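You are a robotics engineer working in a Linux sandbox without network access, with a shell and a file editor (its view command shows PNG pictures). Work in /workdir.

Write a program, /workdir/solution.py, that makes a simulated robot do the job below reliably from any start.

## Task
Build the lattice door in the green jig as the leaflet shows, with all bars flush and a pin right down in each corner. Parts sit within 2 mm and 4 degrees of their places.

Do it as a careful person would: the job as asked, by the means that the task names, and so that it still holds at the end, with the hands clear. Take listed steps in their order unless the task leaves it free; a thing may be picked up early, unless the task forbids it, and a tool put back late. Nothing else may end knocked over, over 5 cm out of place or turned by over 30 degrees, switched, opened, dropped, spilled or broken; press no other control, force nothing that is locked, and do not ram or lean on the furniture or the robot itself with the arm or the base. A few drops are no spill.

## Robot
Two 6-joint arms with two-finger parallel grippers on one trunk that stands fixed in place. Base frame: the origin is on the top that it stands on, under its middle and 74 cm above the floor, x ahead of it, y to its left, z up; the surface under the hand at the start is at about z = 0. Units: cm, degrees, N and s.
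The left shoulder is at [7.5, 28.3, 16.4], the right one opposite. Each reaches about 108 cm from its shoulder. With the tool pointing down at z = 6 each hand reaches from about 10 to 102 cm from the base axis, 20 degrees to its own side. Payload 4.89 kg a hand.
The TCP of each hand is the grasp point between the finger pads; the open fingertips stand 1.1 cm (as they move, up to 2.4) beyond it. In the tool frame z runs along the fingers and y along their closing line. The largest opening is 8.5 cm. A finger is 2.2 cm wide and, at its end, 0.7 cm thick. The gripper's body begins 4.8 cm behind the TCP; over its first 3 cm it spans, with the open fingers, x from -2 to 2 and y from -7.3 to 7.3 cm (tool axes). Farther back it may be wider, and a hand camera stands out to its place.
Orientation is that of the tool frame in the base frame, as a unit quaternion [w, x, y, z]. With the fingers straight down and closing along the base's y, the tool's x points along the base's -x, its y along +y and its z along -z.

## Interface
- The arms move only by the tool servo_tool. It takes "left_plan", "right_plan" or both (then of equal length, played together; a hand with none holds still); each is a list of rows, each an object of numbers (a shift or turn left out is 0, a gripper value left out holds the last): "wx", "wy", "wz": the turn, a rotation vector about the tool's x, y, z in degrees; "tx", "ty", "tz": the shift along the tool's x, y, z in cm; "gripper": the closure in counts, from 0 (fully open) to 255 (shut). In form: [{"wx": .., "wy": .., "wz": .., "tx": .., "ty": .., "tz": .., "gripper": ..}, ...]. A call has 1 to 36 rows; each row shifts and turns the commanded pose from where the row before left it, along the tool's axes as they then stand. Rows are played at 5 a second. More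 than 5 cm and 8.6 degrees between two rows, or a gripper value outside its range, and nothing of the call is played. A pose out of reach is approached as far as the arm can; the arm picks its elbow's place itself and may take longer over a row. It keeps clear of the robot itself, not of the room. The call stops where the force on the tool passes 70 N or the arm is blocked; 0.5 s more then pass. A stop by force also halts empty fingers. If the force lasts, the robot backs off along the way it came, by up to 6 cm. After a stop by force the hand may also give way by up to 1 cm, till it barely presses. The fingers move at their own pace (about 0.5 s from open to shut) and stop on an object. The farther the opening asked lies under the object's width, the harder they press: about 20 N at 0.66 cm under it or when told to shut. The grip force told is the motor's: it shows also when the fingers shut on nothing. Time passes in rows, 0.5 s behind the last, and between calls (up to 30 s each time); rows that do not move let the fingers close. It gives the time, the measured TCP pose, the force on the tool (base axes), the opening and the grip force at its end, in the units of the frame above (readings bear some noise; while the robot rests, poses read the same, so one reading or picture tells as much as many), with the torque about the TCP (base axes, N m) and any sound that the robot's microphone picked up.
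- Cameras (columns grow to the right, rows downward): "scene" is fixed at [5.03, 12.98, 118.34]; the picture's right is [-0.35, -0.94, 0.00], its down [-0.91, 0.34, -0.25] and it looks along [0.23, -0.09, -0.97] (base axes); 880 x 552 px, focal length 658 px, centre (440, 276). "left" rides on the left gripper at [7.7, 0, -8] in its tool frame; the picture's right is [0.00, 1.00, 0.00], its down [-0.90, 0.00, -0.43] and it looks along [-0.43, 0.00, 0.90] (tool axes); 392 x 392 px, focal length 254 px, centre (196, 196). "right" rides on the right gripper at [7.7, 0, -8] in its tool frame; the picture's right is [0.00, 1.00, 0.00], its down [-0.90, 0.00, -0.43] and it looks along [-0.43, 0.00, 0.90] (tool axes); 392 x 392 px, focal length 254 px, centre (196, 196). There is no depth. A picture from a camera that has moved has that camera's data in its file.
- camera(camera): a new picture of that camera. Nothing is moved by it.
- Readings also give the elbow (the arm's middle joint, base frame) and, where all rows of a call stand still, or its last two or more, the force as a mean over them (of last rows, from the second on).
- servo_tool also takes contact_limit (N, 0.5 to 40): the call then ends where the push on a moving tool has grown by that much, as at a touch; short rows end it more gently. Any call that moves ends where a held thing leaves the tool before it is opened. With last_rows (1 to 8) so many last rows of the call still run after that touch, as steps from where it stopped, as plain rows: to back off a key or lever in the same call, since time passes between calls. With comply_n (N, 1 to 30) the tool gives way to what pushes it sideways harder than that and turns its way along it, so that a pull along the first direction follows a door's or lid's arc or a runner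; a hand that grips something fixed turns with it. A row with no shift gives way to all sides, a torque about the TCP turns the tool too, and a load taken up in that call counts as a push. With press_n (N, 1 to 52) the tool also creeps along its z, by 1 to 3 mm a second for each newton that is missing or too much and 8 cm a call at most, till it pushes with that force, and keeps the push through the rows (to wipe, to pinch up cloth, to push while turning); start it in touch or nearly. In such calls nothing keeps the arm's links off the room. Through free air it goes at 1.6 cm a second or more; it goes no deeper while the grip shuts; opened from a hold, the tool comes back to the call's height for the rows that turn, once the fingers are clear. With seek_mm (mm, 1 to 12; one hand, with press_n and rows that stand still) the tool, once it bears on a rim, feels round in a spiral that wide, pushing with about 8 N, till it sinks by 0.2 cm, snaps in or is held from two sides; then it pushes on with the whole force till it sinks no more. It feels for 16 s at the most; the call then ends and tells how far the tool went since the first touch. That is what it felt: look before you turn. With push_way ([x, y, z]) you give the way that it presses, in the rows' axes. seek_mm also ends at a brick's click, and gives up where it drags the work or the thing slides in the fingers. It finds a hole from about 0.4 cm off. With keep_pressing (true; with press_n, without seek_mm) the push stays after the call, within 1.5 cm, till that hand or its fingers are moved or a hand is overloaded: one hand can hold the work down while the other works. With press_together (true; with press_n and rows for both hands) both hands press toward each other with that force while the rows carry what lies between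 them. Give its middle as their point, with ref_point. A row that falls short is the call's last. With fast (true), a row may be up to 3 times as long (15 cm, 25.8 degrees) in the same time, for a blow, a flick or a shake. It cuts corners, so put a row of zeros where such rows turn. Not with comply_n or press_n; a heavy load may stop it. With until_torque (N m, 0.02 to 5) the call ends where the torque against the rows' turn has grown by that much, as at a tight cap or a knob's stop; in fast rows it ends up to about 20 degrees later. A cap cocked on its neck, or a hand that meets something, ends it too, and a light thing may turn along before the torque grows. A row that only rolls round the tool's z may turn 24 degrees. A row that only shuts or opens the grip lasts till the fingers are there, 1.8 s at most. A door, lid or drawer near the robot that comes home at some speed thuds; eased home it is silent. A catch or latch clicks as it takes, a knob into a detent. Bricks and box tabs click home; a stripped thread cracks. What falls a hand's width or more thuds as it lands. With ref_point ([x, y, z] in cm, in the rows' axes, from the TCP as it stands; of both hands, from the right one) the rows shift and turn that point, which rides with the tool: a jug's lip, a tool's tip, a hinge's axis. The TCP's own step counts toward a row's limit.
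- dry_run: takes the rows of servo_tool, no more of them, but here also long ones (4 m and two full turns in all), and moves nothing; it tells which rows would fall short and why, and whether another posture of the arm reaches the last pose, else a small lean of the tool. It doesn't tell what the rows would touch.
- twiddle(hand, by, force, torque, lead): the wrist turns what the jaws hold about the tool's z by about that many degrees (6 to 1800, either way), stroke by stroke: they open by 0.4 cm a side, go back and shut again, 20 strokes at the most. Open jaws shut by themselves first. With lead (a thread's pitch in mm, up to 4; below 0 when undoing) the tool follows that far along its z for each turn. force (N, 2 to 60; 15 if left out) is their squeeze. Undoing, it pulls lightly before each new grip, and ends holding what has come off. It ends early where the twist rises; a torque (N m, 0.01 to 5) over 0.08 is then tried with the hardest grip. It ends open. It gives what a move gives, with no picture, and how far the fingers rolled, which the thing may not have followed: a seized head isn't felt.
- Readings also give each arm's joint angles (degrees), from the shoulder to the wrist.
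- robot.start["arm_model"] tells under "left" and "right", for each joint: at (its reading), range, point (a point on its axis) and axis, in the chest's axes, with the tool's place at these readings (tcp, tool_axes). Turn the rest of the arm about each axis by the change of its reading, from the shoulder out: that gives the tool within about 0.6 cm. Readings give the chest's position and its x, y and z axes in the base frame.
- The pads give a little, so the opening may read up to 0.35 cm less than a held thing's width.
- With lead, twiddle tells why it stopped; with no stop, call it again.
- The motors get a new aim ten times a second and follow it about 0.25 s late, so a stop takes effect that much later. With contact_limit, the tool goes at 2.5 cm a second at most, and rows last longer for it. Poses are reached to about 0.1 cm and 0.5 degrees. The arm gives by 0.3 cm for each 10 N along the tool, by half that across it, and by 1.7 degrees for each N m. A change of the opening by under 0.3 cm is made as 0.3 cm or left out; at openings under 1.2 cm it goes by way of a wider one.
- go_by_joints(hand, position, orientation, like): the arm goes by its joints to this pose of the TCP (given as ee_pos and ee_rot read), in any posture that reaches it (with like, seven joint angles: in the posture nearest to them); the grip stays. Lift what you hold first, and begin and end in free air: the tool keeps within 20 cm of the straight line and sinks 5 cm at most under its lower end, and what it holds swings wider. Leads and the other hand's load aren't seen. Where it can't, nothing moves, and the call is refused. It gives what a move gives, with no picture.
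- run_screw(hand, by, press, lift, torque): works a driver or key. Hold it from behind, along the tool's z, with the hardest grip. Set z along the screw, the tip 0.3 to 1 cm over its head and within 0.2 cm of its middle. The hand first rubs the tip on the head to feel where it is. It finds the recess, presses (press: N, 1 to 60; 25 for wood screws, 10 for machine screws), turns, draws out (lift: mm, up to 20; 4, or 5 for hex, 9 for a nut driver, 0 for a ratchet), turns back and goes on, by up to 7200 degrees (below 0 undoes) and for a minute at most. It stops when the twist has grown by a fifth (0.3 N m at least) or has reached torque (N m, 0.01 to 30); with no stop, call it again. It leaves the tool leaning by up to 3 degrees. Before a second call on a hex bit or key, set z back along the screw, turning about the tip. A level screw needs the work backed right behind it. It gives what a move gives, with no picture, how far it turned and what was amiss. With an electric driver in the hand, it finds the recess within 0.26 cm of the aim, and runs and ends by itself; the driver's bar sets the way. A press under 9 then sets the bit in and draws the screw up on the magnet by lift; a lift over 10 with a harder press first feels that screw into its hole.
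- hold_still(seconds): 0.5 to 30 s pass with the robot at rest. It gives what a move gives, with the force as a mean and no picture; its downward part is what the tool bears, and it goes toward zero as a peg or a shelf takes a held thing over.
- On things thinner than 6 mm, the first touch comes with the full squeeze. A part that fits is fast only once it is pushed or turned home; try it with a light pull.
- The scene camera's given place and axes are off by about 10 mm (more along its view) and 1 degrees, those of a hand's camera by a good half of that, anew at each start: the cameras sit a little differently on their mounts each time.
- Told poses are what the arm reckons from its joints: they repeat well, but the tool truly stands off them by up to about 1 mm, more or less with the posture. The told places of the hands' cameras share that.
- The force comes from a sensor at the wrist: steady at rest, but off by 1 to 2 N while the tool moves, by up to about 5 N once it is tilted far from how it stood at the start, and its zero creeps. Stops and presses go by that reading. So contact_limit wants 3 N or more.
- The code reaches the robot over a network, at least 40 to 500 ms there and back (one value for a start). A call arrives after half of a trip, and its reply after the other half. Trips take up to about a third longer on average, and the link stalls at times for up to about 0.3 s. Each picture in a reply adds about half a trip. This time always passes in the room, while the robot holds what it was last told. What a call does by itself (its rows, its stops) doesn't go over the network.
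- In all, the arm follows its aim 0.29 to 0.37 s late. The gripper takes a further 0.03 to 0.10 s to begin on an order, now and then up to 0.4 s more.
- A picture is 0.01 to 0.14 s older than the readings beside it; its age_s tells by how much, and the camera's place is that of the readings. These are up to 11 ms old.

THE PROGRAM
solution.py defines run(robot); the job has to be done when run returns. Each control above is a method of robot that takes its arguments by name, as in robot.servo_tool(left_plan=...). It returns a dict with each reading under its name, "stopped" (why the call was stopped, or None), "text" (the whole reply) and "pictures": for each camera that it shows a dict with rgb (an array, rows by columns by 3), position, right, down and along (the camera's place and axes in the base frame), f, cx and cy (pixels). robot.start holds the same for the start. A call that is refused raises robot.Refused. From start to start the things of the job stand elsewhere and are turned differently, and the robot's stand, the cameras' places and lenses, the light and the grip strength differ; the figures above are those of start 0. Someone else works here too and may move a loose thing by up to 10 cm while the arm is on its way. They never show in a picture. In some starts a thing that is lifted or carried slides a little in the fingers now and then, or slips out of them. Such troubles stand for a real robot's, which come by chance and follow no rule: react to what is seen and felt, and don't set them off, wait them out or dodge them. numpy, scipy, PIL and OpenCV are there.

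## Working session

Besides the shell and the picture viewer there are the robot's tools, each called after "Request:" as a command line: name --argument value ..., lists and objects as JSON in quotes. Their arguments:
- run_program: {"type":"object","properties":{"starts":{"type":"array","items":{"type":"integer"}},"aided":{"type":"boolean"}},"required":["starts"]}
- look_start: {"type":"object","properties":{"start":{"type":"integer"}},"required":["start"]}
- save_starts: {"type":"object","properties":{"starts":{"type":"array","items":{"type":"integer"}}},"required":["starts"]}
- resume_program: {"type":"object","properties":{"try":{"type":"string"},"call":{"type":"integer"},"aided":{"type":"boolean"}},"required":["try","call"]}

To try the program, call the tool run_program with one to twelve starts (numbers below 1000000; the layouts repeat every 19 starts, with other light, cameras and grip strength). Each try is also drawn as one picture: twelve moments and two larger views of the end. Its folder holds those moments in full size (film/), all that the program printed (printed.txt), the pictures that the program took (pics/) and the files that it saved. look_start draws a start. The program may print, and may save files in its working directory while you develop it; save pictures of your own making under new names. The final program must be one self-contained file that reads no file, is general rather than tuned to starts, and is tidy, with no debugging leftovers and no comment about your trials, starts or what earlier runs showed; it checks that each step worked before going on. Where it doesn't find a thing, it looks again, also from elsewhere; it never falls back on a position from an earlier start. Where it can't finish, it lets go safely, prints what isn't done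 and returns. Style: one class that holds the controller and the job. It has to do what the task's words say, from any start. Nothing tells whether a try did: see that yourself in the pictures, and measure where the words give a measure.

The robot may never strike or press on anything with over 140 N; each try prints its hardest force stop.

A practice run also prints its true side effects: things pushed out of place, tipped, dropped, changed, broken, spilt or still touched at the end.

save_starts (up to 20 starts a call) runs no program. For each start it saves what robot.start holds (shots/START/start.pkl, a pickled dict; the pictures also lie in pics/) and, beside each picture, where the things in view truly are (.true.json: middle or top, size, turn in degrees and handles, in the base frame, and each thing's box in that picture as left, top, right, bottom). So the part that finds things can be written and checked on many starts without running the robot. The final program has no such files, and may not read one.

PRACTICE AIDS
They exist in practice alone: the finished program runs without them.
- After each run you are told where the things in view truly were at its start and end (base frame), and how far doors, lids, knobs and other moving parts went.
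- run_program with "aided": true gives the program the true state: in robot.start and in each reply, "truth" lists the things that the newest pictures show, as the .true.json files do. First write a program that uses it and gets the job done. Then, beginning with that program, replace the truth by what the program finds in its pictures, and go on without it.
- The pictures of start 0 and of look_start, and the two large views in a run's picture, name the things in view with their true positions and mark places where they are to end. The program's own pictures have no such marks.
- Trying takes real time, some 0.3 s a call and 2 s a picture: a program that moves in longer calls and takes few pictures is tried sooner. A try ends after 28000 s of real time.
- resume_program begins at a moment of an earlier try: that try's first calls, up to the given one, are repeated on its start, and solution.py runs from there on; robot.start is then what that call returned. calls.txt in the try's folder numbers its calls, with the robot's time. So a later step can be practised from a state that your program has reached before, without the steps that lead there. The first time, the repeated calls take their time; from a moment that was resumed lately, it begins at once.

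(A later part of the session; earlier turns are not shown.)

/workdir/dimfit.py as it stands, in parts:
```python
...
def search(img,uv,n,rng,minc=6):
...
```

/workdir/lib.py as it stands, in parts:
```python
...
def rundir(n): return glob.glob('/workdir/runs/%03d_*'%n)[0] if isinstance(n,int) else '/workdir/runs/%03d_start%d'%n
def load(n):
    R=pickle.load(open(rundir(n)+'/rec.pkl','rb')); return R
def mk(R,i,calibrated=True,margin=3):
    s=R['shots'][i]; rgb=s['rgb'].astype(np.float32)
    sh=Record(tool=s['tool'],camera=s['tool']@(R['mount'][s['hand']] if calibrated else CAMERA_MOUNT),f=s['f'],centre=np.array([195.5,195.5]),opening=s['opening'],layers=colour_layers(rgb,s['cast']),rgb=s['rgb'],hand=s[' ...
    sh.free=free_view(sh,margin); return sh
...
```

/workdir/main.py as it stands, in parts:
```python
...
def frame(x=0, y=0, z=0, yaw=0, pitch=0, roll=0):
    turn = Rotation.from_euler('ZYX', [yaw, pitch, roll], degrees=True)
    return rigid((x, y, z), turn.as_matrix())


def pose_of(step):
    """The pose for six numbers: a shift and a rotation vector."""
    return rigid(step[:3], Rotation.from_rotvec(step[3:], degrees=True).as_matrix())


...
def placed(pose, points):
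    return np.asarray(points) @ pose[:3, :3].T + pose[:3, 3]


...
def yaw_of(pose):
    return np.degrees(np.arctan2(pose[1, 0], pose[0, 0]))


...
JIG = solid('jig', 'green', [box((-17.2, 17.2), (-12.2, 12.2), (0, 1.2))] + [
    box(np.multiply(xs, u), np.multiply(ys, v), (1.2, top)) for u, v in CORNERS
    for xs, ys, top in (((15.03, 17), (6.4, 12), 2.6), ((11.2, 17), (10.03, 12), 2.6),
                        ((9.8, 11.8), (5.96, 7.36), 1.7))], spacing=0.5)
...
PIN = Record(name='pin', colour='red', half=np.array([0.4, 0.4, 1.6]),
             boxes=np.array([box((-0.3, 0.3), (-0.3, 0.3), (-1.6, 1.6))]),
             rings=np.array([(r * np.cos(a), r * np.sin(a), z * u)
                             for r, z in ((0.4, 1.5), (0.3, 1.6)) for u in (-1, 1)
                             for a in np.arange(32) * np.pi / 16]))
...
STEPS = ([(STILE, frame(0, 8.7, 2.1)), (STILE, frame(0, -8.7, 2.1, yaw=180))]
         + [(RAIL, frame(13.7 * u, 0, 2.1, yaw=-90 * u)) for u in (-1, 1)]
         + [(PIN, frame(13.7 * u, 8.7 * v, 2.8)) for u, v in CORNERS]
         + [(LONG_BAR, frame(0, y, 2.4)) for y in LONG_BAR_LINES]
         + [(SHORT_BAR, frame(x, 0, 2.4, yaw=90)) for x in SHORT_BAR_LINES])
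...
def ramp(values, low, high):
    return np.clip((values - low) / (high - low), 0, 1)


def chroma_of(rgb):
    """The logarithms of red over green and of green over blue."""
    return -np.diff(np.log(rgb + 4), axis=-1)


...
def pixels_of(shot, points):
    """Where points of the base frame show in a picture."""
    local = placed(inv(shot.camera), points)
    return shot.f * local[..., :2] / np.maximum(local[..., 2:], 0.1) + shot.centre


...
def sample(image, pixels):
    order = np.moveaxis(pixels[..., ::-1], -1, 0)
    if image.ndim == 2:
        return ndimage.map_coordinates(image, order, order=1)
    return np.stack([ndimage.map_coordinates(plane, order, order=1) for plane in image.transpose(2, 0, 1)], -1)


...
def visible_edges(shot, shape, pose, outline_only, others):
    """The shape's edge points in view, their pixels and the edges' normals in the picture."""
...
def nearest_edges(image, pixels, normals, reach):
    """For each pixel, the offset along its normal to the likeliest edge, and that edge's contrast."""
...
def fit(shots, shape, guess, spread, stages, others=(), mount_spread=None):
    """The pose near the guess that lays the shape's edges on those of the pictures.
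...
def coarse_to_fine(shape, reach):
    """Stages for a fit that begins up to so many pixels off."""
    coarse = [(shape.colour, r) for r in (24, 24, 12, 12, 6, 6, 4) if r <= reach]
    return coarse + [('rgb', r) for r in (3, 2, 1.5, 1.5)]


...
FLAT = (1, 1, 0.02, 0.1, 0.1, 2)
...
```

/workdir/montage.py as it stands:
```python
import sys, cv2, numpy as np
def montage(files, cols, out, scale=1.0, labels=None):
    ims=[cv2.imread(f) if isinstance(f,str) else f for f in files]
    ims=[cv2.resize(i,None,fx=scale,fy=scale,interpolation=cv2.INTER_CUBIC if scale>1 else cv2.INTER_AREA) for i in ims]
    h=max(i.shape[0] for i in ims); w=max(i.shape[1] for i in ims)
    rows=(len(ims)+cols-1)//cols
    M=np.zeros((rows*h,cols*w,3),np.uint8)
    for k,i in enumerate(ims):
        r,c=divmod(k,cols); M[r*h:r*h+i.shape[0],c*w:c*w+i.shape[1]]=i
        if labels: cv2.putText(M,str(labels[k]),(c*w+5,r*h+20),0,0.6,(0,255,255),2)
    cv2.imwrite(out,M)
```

View /workdir/view/m.png

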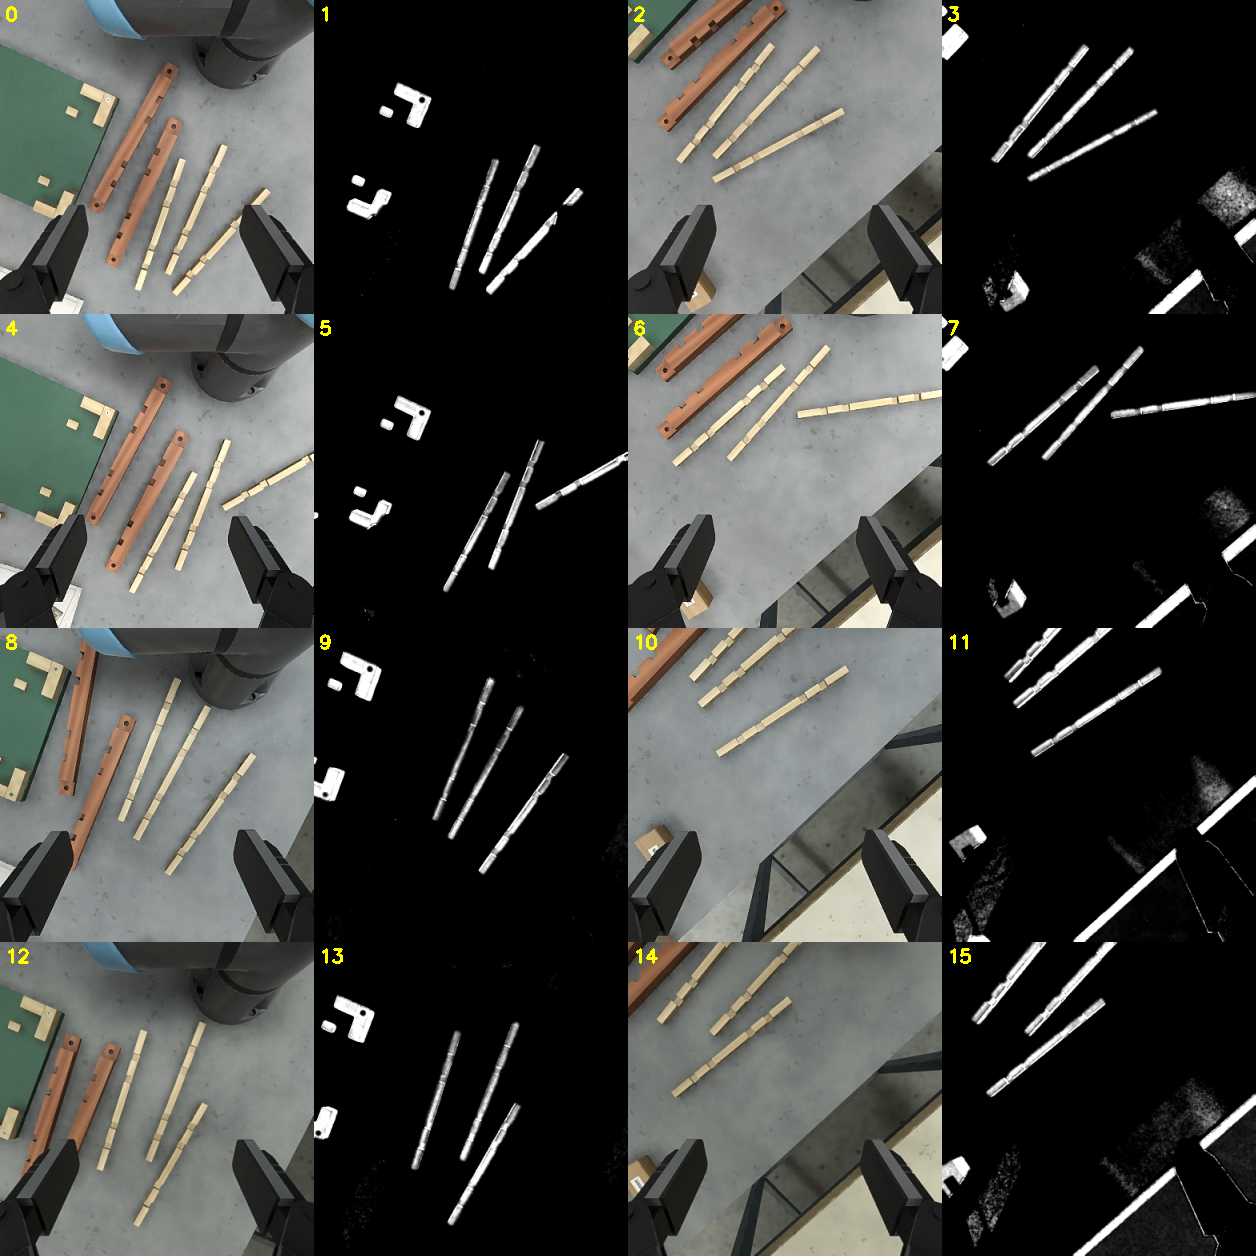

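```bash
cd /workdir; python - <<'E'
exec(open('lib.py').read())
import re
ims=[];labs=[]
for st in (0,1,2,3):
    R=load((10,st)); L=open(rundir((10,st))+'/printed.txt').read().split('\n')
    for a,b in zip(L,L[1:]):
        m=re.search(r'shot (\d+)',a)
        if m and 'in hand' in b:
            i=int(m.group(1)); s=R['shots'][i]
            if s['opening']<0.9:
                ims.append(cv2.resize(s['rgb'][190:280,160:232,::-1],None,fx=3,fy=3,interpolation=cv2.INTER_CUBIC)); labs.append('%d/%d'%(st,i))
montage(ims,6,'view/m.png',1,labs)
E
```

```text
(no output)
```

View /workdir/view/m.png

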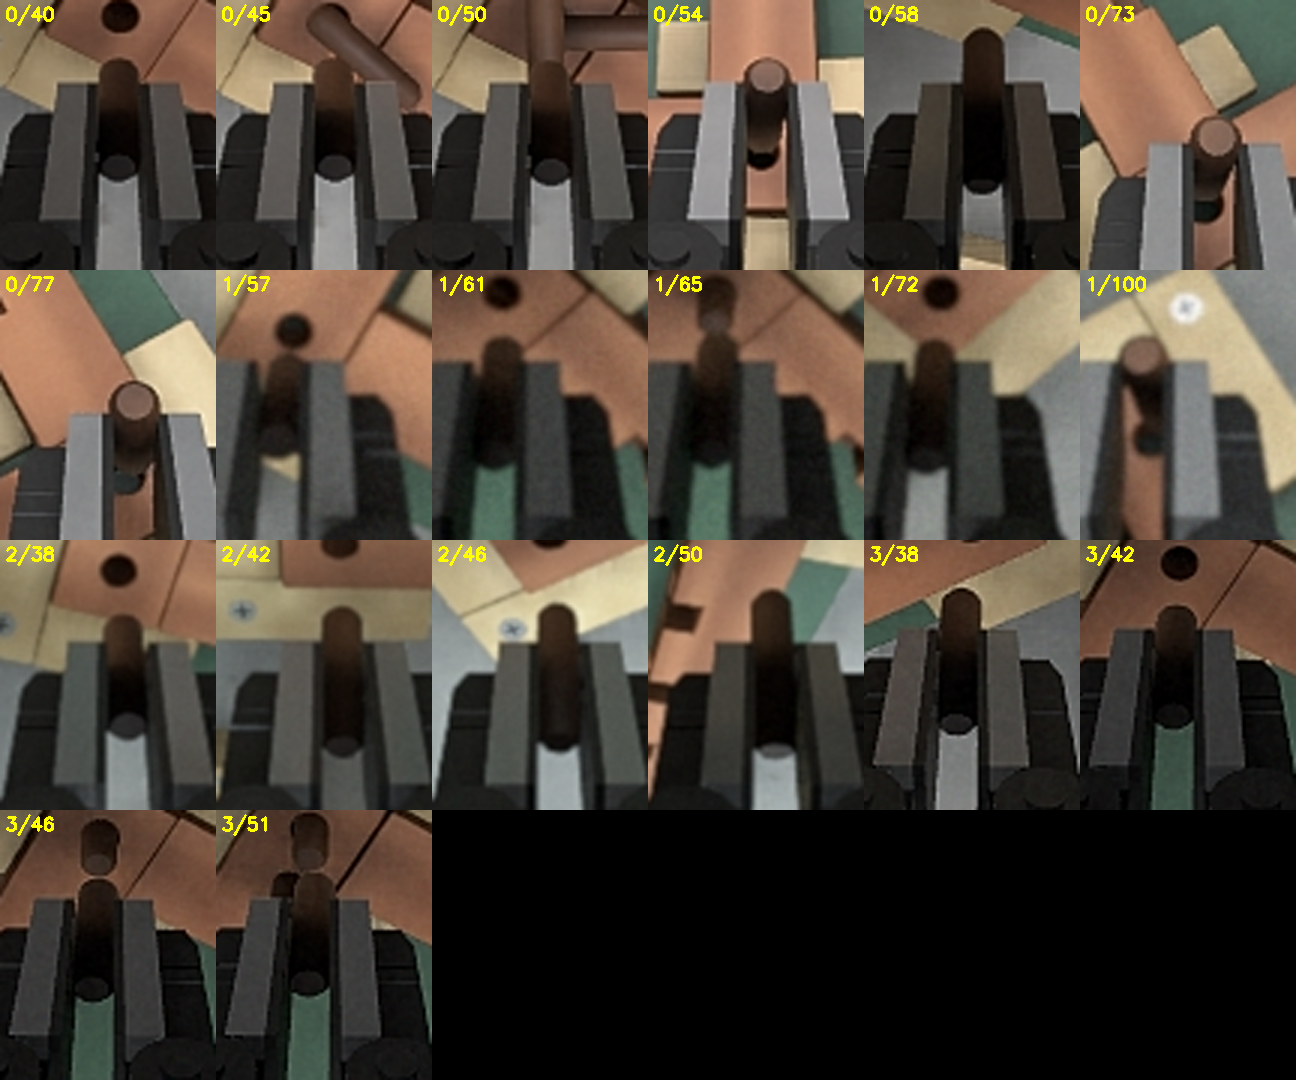

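```bash
cd /workdir; cat truth.py; python - <<'E'
exec(open('lib.py').read())
bars={0:[(41.1,43.2,-174),(35.8,48.1,2),(39.5,55,-16)],1:[(40.4,43.7,-3),(32.6,48.3,4),(20.3,59.7,145)],2:[(25.3,34.6,1),(27.5,39.8,-5),(31.5,49,169)],3:[(33.3,32.4,5),(28.1,40.6,2),(40.7,45.1,175)]}
stile={0:(37,38,0),1:(36.4,38.5,-3),2:(36,29.1,0),3:(39.4,27.4,0)}
pins={0:[(26.3,-24.8),(20.1,-33.5)],1:[(28.1,-32)],2:[(33.7,-37.6)],3:[(15.9,-19.5),(24.3,-41.7),(9.1,-11.2)]}
def stats(sh,cast,P,name):
    px=pixels_of(sh,P); ok=sample(sh.free,px)>.5
    if ok.sum()<3: return
    rgb=sample(sh.layers['rgb'],px[ok]); c=chroma_of(rgb)-cast
    print('   %-6s rgb %s red %s yellow %s'%(name,np.median(rgb,0).round(),np.percentile(c[:,0],[10,50,90]),np.percentile(c[:,1],[10,50,90])))
for st in (0,1,2,3):
    R=load((10,st))
    for i in (8,21):
        sh=mk(R,i); cast=R['shots'][i]['cast']; print(st,i,sh.hand)
        g=np.array([(x,y,0) for x in np.arange(12,55,1.3) for y in np.arange(-50,60,1.3)]); px=pixels_of(sh,g); c=norm(chroma_of(sample(sh.layers['rgb'],px))-cast,axis=1)
        stats(sh,cast,g[c<0.1],'table')
        if i==21:
            for x,y,a in bars[st]: stats(sh,cast,placed(frame(x,y,1.2,a),[(t,0,0) for t in np.r_[-12:-9.5:.3,-3:3:.3,10:12:.3]]),'wood')
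            x,y,a=stile[st]; stats(sh,cast,placed(frame(x,y,1.8,a),[(t,0,0) for t in np.r_[-11:11:.3]]),'stile')
        else:
            for x,y in pins[st]: stats(sh,cast,np.array([(x,y,z) for z in np.arange(0.5,3,0.1)]),'pin')
E
```

```text
import json
def truth(i):
    out=[]
    for c in ('scene','left','right'):
        t=json.load(open(f'/workdir/shots/{i}/pics/000_{c}.true.json'))
        for th in t['things']:
            if not any(o['name']==th['name'] and o['centre']==th['centre'] for o in out): out.append(th)
    return out
0 8 right
   table  rgb [136. 136. 135.] red [-0.006  0.     0.008] yellow [-0.006  0.     0.012]
   pin    rgb [67. 48. 37.] red [0.213 0.32  0.35 ] yellow [0.093 0.218 0.311]
   pin    rgb [85. 66. 58.] red [0.236 0.241 0.243] yellow [0.12  0.122 0.124]
0 21 left
   table  rgb [142. 145. 144.] red [-0.007  0.001  0.01 ] yellow [-0.012 -0.005  0.007]
   wood   rgb [237. 216. 173.] red [0.044 0.108 0.12 ] yellow [0.164 0.209 0.221]
   wood   rgb [240. 220. 177.] red [0.074 0.107 0.118] yellow [0.167 0.205 0.22 ]
   wood   rgb [242. 217. 169.] red [0.097 0.121 0.128] yellow [0.202 0.238 0.246]
   stile  rgb [174. 124.  96.] red [0.343 0.356 0.368] yellow [0.201 0.246 0.263]
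1 8 right
   table  rgb [125. 128. 125.] red [-0.011 -0.     0.015] yellow [-0.011  0.001  0.022]
   pin    rgb [80. 63. 56.] red [0.201 0.23  0.245] yellow [0.09  0.102 0.133]
1 21 left
   table  rgb [149. 152. 151.] red [-0.005  0.001  0.01 ] yellow [-0.016 -0.008  0.005]
   wood   rgb [244. 222. 176.] red [0.051 0.109 0.112] yellow [0.149 0.201 0.215]
   wood   rgb [249. 227. 183.] red [0.049 0.104 0.115] yellow [0.16  0.198 0.209]
   wood   rgb [254. 235. 191.] red [0.062 0.091 0.097] yellow [0.184 0.205 0.218]
   stile  rgb [188. 133. 104.] red [0.336 0.35  0.361] yellow [0.203 0.247 0.262]
2 8 right
   table  rgb [145. 154. 153.] red [-0.008  0.     0.012] yellow [-0.008  0.003  0.021]
   pin    rgb [69. 53. 43.] red [0.243 0.277 0.3  ] yellow [0.136 0.166 0.191]
2 21 left
   table  rgb [134. 139. 138.] red [-0.006  0.001  0.008] yellow [-0.015 -0.007  0.005]
   wood   rgb [225. 212. 175.] red [0.082 0.091 0.106] yellow [0.16  0.177 0.187]
   wood   rgb [222. 209. 172.] red [0.083 0.098 0.112] yellow [0.157 0.183 0.206]
   wood   rgb [209. 193. 155.] red [0.084 0.116 0.122] yellow [0.157 0.21  0.224]
   stile  rgb [171. 123.  93.] red [0.347 0.355 0.366] yellow [0.23  0.261 0.273]
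3 8 right
   table  rgb [113. 115. 113.] red [-0.011 -0.001  0.01 ] yellow [-0.012 -0.     0.011]
   pin    rgb [74. 55. 44.] red [0.246 0.299 0.334] yellow [0.14  0.188 0.205]
   pin    rgb [77. 87. 98.] red [-0.3   -0.155  0.273] yellow [-0.168 -0.135  0.159]
3 21 left
   table  rgb [122. 126. 121.] red [-0.005  0.002  0.009] yellow [-0.008 -0.001  0.009]
   wood   rgb [211. 194. 153.] red [0.092 0.111 0.118] yellow [0.173 0.201 0.213]
   wood   rgb [211. 195. 154.] red [0.107 0.118 0.123] yellow [0.187 0.202 0.229]
   wood   rgb [193. 173. 129.] red [0.117 0.132 0.138] yellow [0.195 0.24  0.26 ]
   stile  rgb [147. 102.  77.] red [0.371 0.389 0.4  ] yellow [0.229 0.252 0.274]
```

```bash
cd /workdir; python - <<'E'
exec(open('lib.py').read())
ims=[];labs=[]
for st in (1,2):
    R=load((10,st))
    idx=[i for i,s in enumerate(R['shots']) if s['hand']=='left' and s['tool'][1,3]>54]
    print(st,[(i,R['shots'][i]['tool'][:3,3].round().tolist()) for i in idx])
    for i in idx[:4]: ims.append(R['shots'][i]['rgb'][:,:,::-1].copy()); labs.append('%d/%d'%(st,i))
montage(ims,4,'view/m.png',0.8,labs)
E
sed -n 560,580p runs/010_start1/printed.txt | cut -c1-250
```

```text
1 [(22, [41.0, 59.0, 28.0]), (34, [44.0, 55.0, 28.0]), (83, [44.0, 55.0, 28.0]), (101, [19.0, 62.0, 16.0]), (108, [44.0, 55.0, 28.0]), (116, [19.0, 61.0, 15.0]), (117, [22.0, 59.0, 16.0]), (118, [18.0, 61.0, 7.0]), (123, [44.0, 55.0, 28.0])]
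2 [(22, [41.0, 59.0, 28.0]), (51, [54.0, 77.0, 16.0]), (52, [45.0, 60.0, 16.0]), (53, [49.0, 69.0, 21.0]), (54, [35.0, 77.0, 16.0]), (55, [27.0, 60.0, 16.0]), (56, [31.0, 70.0, 22.0]), (60, [21.0, 77.0, 15.0]), (61, [16.0, 61.0, 16.0]), (62, [67.0, 77.0, 15.0]), (63, [61.0, 60.0, 16.0]), (64, [64.0, 69.0, 21.0]), (68, [44.0, 55.0, 28.0]), (76, [51.0, 77.0, 16.0]), (77, [43.0, 60.0, 16.0]), (78, [47.0, 69.0, 22.0]), (82, [65.0, 77.0, 16.0]), (83, [58.0, 60.0, 16.0]), (84, [59.0, 65.0, 9.0]), (85, [61.0, 69.0, 22.0]), (86, [38.0, 77.0, 15.0]), (87, [30.0, 60.0, 16.0]), (88, [33.0, 65.0, 9.0]), (89, [33.0, 69.0, 22.0])]
  #428 shot 113
  #429 r[7]  t=656 p=[49.8, 8.38, 27.73] F=[-0.5, -0.4, 2.6] T=[0.13, -0.15, 0.01] w=8.52/0.1  
  #430 shot 114
  #431 r[9]  t=659 p=[49.66, -23.88, 27.69] F=[-0.2, -0.7, 2.3] T=[0.1, -0.09, -0.06] w=8.52/0.0  
  #432 shot 115
    leaflet [59.276 13.543  0.     0.     0.     6.   ]
    leads [(0.49, [20.4, 59.8]), (0.22, [9.6, 67.6]), (0.16, [41.8, 43.6]), (0.13, [68.4, 70.6]), (0.12, [67.2, 70.8]), (0.11, [69.6, 70.4]), (0.11, [8.0, 67.2]), (0.11, [10.0, 68.8]), (0.1, [78.6, 56.0])]
  #433 r[8]  t=666 p=[51.03, -33.07, 57.98] F=[-0.1, -0.1, 0.2] T=[-0.01, -0.02, 0.01] w=8.52/0.0  
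  #434 l[17]  t=670 p=[19.16, 61.37, 15.47] F=[1.5, -1.1, -1.3] T=[0.06, 0.13, -0.01] w=8.52/0.1  
  #435 shot 116
    seen [0.3] [ 20.337  59.718   0.596  33.949 107.189 107.186] 0.9166564040462353
  #436 dry every row is in reach
    grasp 234.4474180005285 [  1.399   0.     -2.172   0.    -36.      0.   ] 0.3
  #437 l[12]  t=676 p=[37.58, 66.16, 4.17] F=[-0.7, 3.1, 0.5] T=[-0.02, 0.07, 0.38] w=1.51/0.1 STOPPED stopped in row 12 (left hand): the force on the tool passed its limit at 84 N (the readings are from after the stop); the commanded pose is now the
  #438 l[24]  t=682 p=[22.07, 58.74, 15.84] F=[-0.4, 2.3, -0.7] T=[-0.25, 0.0, 0.09] w=8.52/0.0  stops so far: 1, the hardest at 84 N
  #439 shot 117
    seen [0.51, 0.26] [ 20.316  59.606   0.596   0.002   0.003 -35.081] 0.9885900938538454
  #440 dry every row is in reach
    grasp 3.7027798489080284 [   0.968    0.      -2.222   37.424    0.    -176.067] 0.0
  #441 l[23]  t=689 p=[17.86, 61.32, 7.31] F=[2.0, -0.5, -1.2] T=[-0.02, 0.16, -0.02] w=1.92/0.1  stops so far: 1, the hardest at 84 N
  #442 shot 118
```

View /workdir/view/m.png

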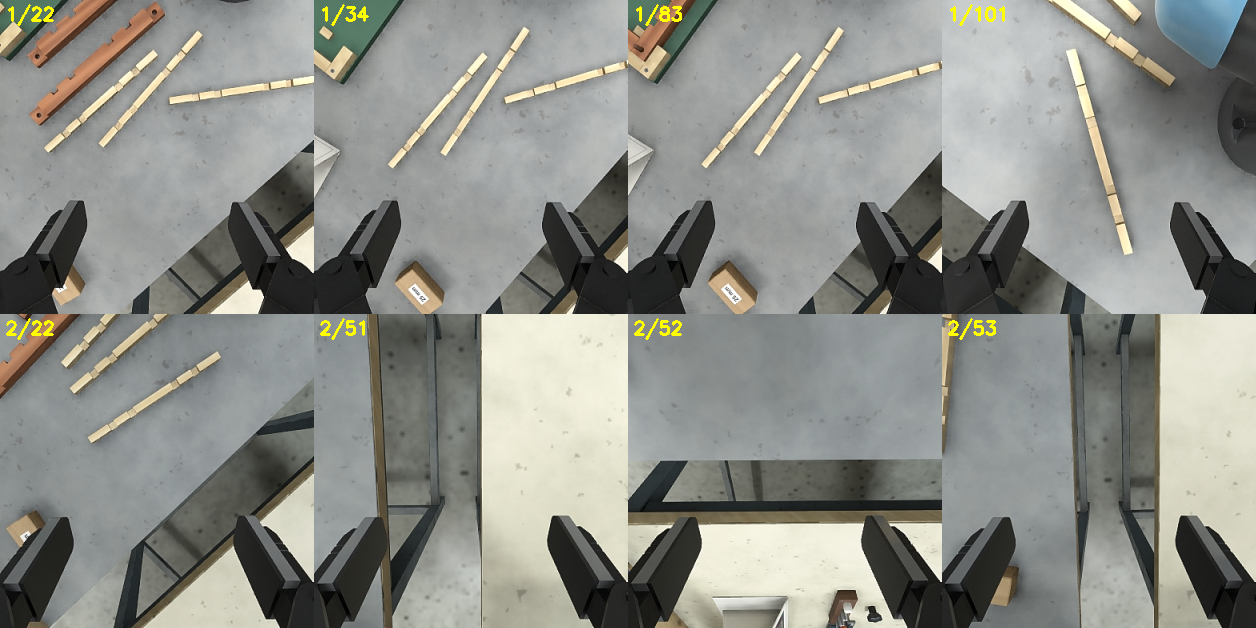

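```bash
cd /workdir; cat > t1.py <<'E'
exec(open('lib.py').read())
import re
def cases(key):
    R=load(key); L=open(rundir(key)+'/printed.txt').read().split('\n'); k=0; out=[]; last=None
    for a in L:
        m=re.search(r'shot (\d+)',a)
        if m: last=int(m.group(1))
        if a.startswith('== done'): k+=1
        if a.strip().startswith('seen') and STEPS[k][0] is not PIN:
            v=np.array(re.findall(r'\[([^\]]*)\]',a)[1].split(),float); out.append((last,k,pose_of(v)))
    return R,out
def groups(sh,shape,pose,others):
    pts,px,n=visible_edges(sh,shape,pose,False,others)
    off,con=nearest_edges(sh.layers['rgb'],px,n,1.5); a=ramp(con,5,12)*ramp(-np.abs(off),-1.2,-0.6)
    E={tuple(e[0].round(4)):abs(e[1][0]) for e in shape.edges}
    cross=np.array([E[tuple(p.round(4))]<.5 for p in pts],bool)
    g=np.where(cross,1+(pts[:,0]>0),0)
    return a,g
if __name__=='__main__':
  for st in (1,2):
    R,cs=cases((10,st))
    print([int(np.percentile(s['rgb'][:200].mean(2),50)) for s in R['shots'][:50]])
    for i,k,pose in cs[:16]:
        shape=STEPS[k][0]; sh=mk(R,i); known=[(JIG,R['jig'][sh.hand])]+[(s,R['jig'][sh.hand]@p) for s,p in STEPS[:k]]
        out=[]
        for roll,turn in product((0,90,180,270),(0,180)):
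            if turn and shape.colour=='wood' and roll%180==0: continue
            guess=frame(*pose[:2,3],shape.half[1 if roll%180 else 2],yaw_of(pose)+turn,roll=roll)
            spread=np.abs(np.kron(np.eye(2),frame(roll=roll)[:3,:3]))@FLAT
            p=fit([sh],shape,guess,spread,coarse_to_fine(shape,6),known); a,g=groups(sh,shape,p,known)
            out.append(((a[g>0]-.4).sum()+20*(a[g==0].mean() if (g==0).any() else 0),roll,turn,[(round(float(a[g==j].mean()),2) if (g==j).any() else None,int((g==j).sum())) for j in range(3)]))
        out.sort(key=lambda o:-o[0])
        print(st,i,shape.name,pose[:2,3].round(1),' | '.join('%.1f r%d t%d %s'%o for o in out[:2]))
E
python t1.py
```

```text
[118, 120, 115, 115, 106, 80, 134, 107, 96, 114, 107, 110, 124, 135, 157, 95, 112, 113, 91, 143, 138, 122, 154, 152, 101, 100, 136, 110, 128, 126, 143, 143, 153, 150, 161, 127, 103, 108, 110, 118, 114, 144, 84, 95, 121, 101, 113, 94, 112, 101]
1 23 stile [36.5 38.5] 71.2 r0 t0 [(0.99, 234), (1.0, 38), (0.96, 51)] | 41.9 r0 t180 [(0.92, 236), (0.57, 47), (0.83, 36)]
1 25 stile [29.3 31.6] 46.3 r0 t0 [(0.83, 254), (0.65, 68), (0.61, 59)] | 29.3 r0 t180 [(0.75, 332), (0.5, 43), (0.6, 49)]
1 28 stile [ 14.2 -20.5] 17.2 r180 t0 [(0.66, 85), (0.07, 12), (0.78, 21)] | 15.7 r180 t180 [(0.66, 83), (1.0, 11), (0.07, 12)]
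1 30 stile [ 50.2 -14.7] 22.5 r180 t0 [(0.82, 194), (1.0, 10), (None, 0)] | 22.5 r180 t180 [(0.82, 194), (None, 0), (1.0, 10)]
1 42 stile [26.2 15.6] 13.6 r180 t180 [(0.4, 195), (0.03, 12), (0.86, 22)] | 9.5 r180 t0 [(0.48, 179), (0.71, 14), (0.02, 12)]
1 46 rail [ 13.5 -15.5] 51.4 r0 t0 [(0.98, 182), (0.95, 26), (0.97, 31)] | 24.9 r0 t180 [(0.77, 193), (0.51, 39), (0.59, 27)]
1 48 rail [ 16.2 -14.2] 40.4 r0 t0 [(0.99, 95), (0.58, 40), (0.66, 52)] | 27.2 r0 t180 [(0.76, 104), (0.56, 36), (0.63, 27)]
1 51 rail [ 45.2 -14.5] 46.2 r0 t0 [(0.98, 182), (0.88, 26), (0.86, 31)] | 32.4 r0 t180 [(0.92, 179), (0.67, 28), (0.7, 21)]
1 101 long bar [20.3 59.7] 39.1 r0 t0 [(1.0, 206), (0.65, 23), (0.98, 23)] | 36.4 r270 t180 [(0.93, 209), (0.84, 25), (0.76, 19)]
1 102 long bar [32.6 48.2] 43.7 r0 t0 [(1.0, 208), (0.83, 23), (1.0, 23)] | 38.4 r90 t0 [(0.93, 211), (0.79, 26), (0.86, 21)]
1 116 long bar [20.3 59.7] 42.5 r0 t0 [(1.0, 208), (0.81, 23), (0.97, 23)] | 40.5 r90 t180 [(0.9, 228), (0.74, 36), (0.72, 32)]
1 117 long bar [20.3 59.6] 44.7 r0 t0 [(1.0, 208), (0.93, 23), (0.95, 23)] | 39.5 r270 t180 [(0.91, 210), (0.9, 26), (0.99, 14)]
[122, 121, 117, 109, 109, 83, 124, 113, 112, 117, 130, 126, 136, 120, 111, 93, 99, 100, 90, 147, 128, 118, 143, 153, 103, 78, 134, 108, 93, 125, 96, 74, 130, 126, 120, 148, 148, 142, 110, 124, 144, 147, 111, 117, 135, 128, 105, 129, 158, 129]
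2 23 stile [35.9 29.1] 69.2 r0 t0 [(0.97, 236), (0.96, 42), (0.93, 50)] | 36.9 r0 t180 [(0.89, 235), (0.55, 48), (0.68, 43)]
2 26 stile [23.3 21.1] 70.2 r0 t0 [(0.97, 236), (0.94, 43), (0.96, 49)] | 40.7 r0 t180 [(0.87, 236), (0.59, 49), (0.72, 43)]
2 29 rail [8.8 1.9] 63.3 r0 t0 [(0.95, 204), (0.99, 31), (0.99, 44)] | 35.2 r0 t180 [(0.86, 178), (0.7, 29), (0.76, 26)]
2 32 rail [ 32.8 -21.6] 49.6 r0 t0 [(0.99, 178), (1.0, 22), (1.0, 28)] | 36.5 r0 t180 [(0.91, 182), (0.69, 31), (0.76, 26)]
2 51 long bar [44.3 67.1] 8.2 r180 t0 [(0.6, 212), (0.35, 11), (0.08, 10)] | 4.8 r270 t0 [(0.42, 264), (0.34, 11), (0.19, 14)]
2 53 long bar [40.4 78.1] 10.2 r180 t0 [(1.0, 106), (0.0, 15), (0.21, 20)] | 6.5 r270 t0 [(0.86, 106), (0.15, 25), (0.15, 18)]
2 54 long bar [25.8 67.1] 5.9 r180 t0 [(0.67, 212), (0.08, 12), (0.02, 10)] | 4.1 r90 t180 [(0.4, 262), (0.33, 13), (0.13, 11)]
2 56 long bar [28.7 78. ] 8.2 r180 t0 [(0.98, 108), (0.0, 19), (0.2, 19)] | 7.9 r90 t180 [(0.85, 108), (0.27, 26), (0.08, 18)]
2 57 long bar [31.5 49. ] 46.2 r0 t0 [(1.0, 206), (0.98, 23), (0.96, 23)] | 42.2 r90 t0 [(0.92, 211), (0.9, 21), (0.91, 26)]
2 60 long bar [11.1 67.1] 7.7 r180 t0 [(0.67, 208), (0.33, 6), (0.04, 15)] | 2.6 r90 t0 [(0.33, 258), (0.25, 11), (0.14, 9)]
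2 62 long bar [63.3 67.1] 6.5 r270 t0 [(0.37, 281), (0.6, 10), (0.25, 20)] | 6.5 r90 t180 [(0.37, 281), (0.25, 20), (0.6, 10)]
2 64 long bar [55.9 78. ] 17.5 r180 t0 [(1.0, 106), (0.03, 15), (0.57, 19)] | 10.7 r270 t180 [(0.97, 109), (0.47, 31), (0.15, 43)]
2 76 long bar [42.7 67.1] 7.3 r180 t0 [(0.67, 212), (0.01, 10), (0.21, 12)] | -1.0 r270 t180 [(0.36, 265), (0.21, 11), (0.0, 15)]
2 78 long bar [40.3 78. ] 11.9 r180 t0 [(1.0, 106), (0.0, 15), (0.29, 19)] | 6.8 r90 t0 [(0.98, 108), (0.11, 43), (0.39, 29)]
2 79 long bar [76.2 31.8] 15.6 r180 t0 [(1.0, 100), (0.0, 11), (None, 0)] | 7.6 r90 t0 [(0.79, 97), (0.19, 21), (0.19, 19)]
2 80 long bar [77.3 33.7] 26.6 r90 t0 [(0.51, 278), (0.61, 41), (0.59, 41)] | 26.6 r270 t180 [(0.51, 278), (0.59, 41), (0.61, 41)]
```

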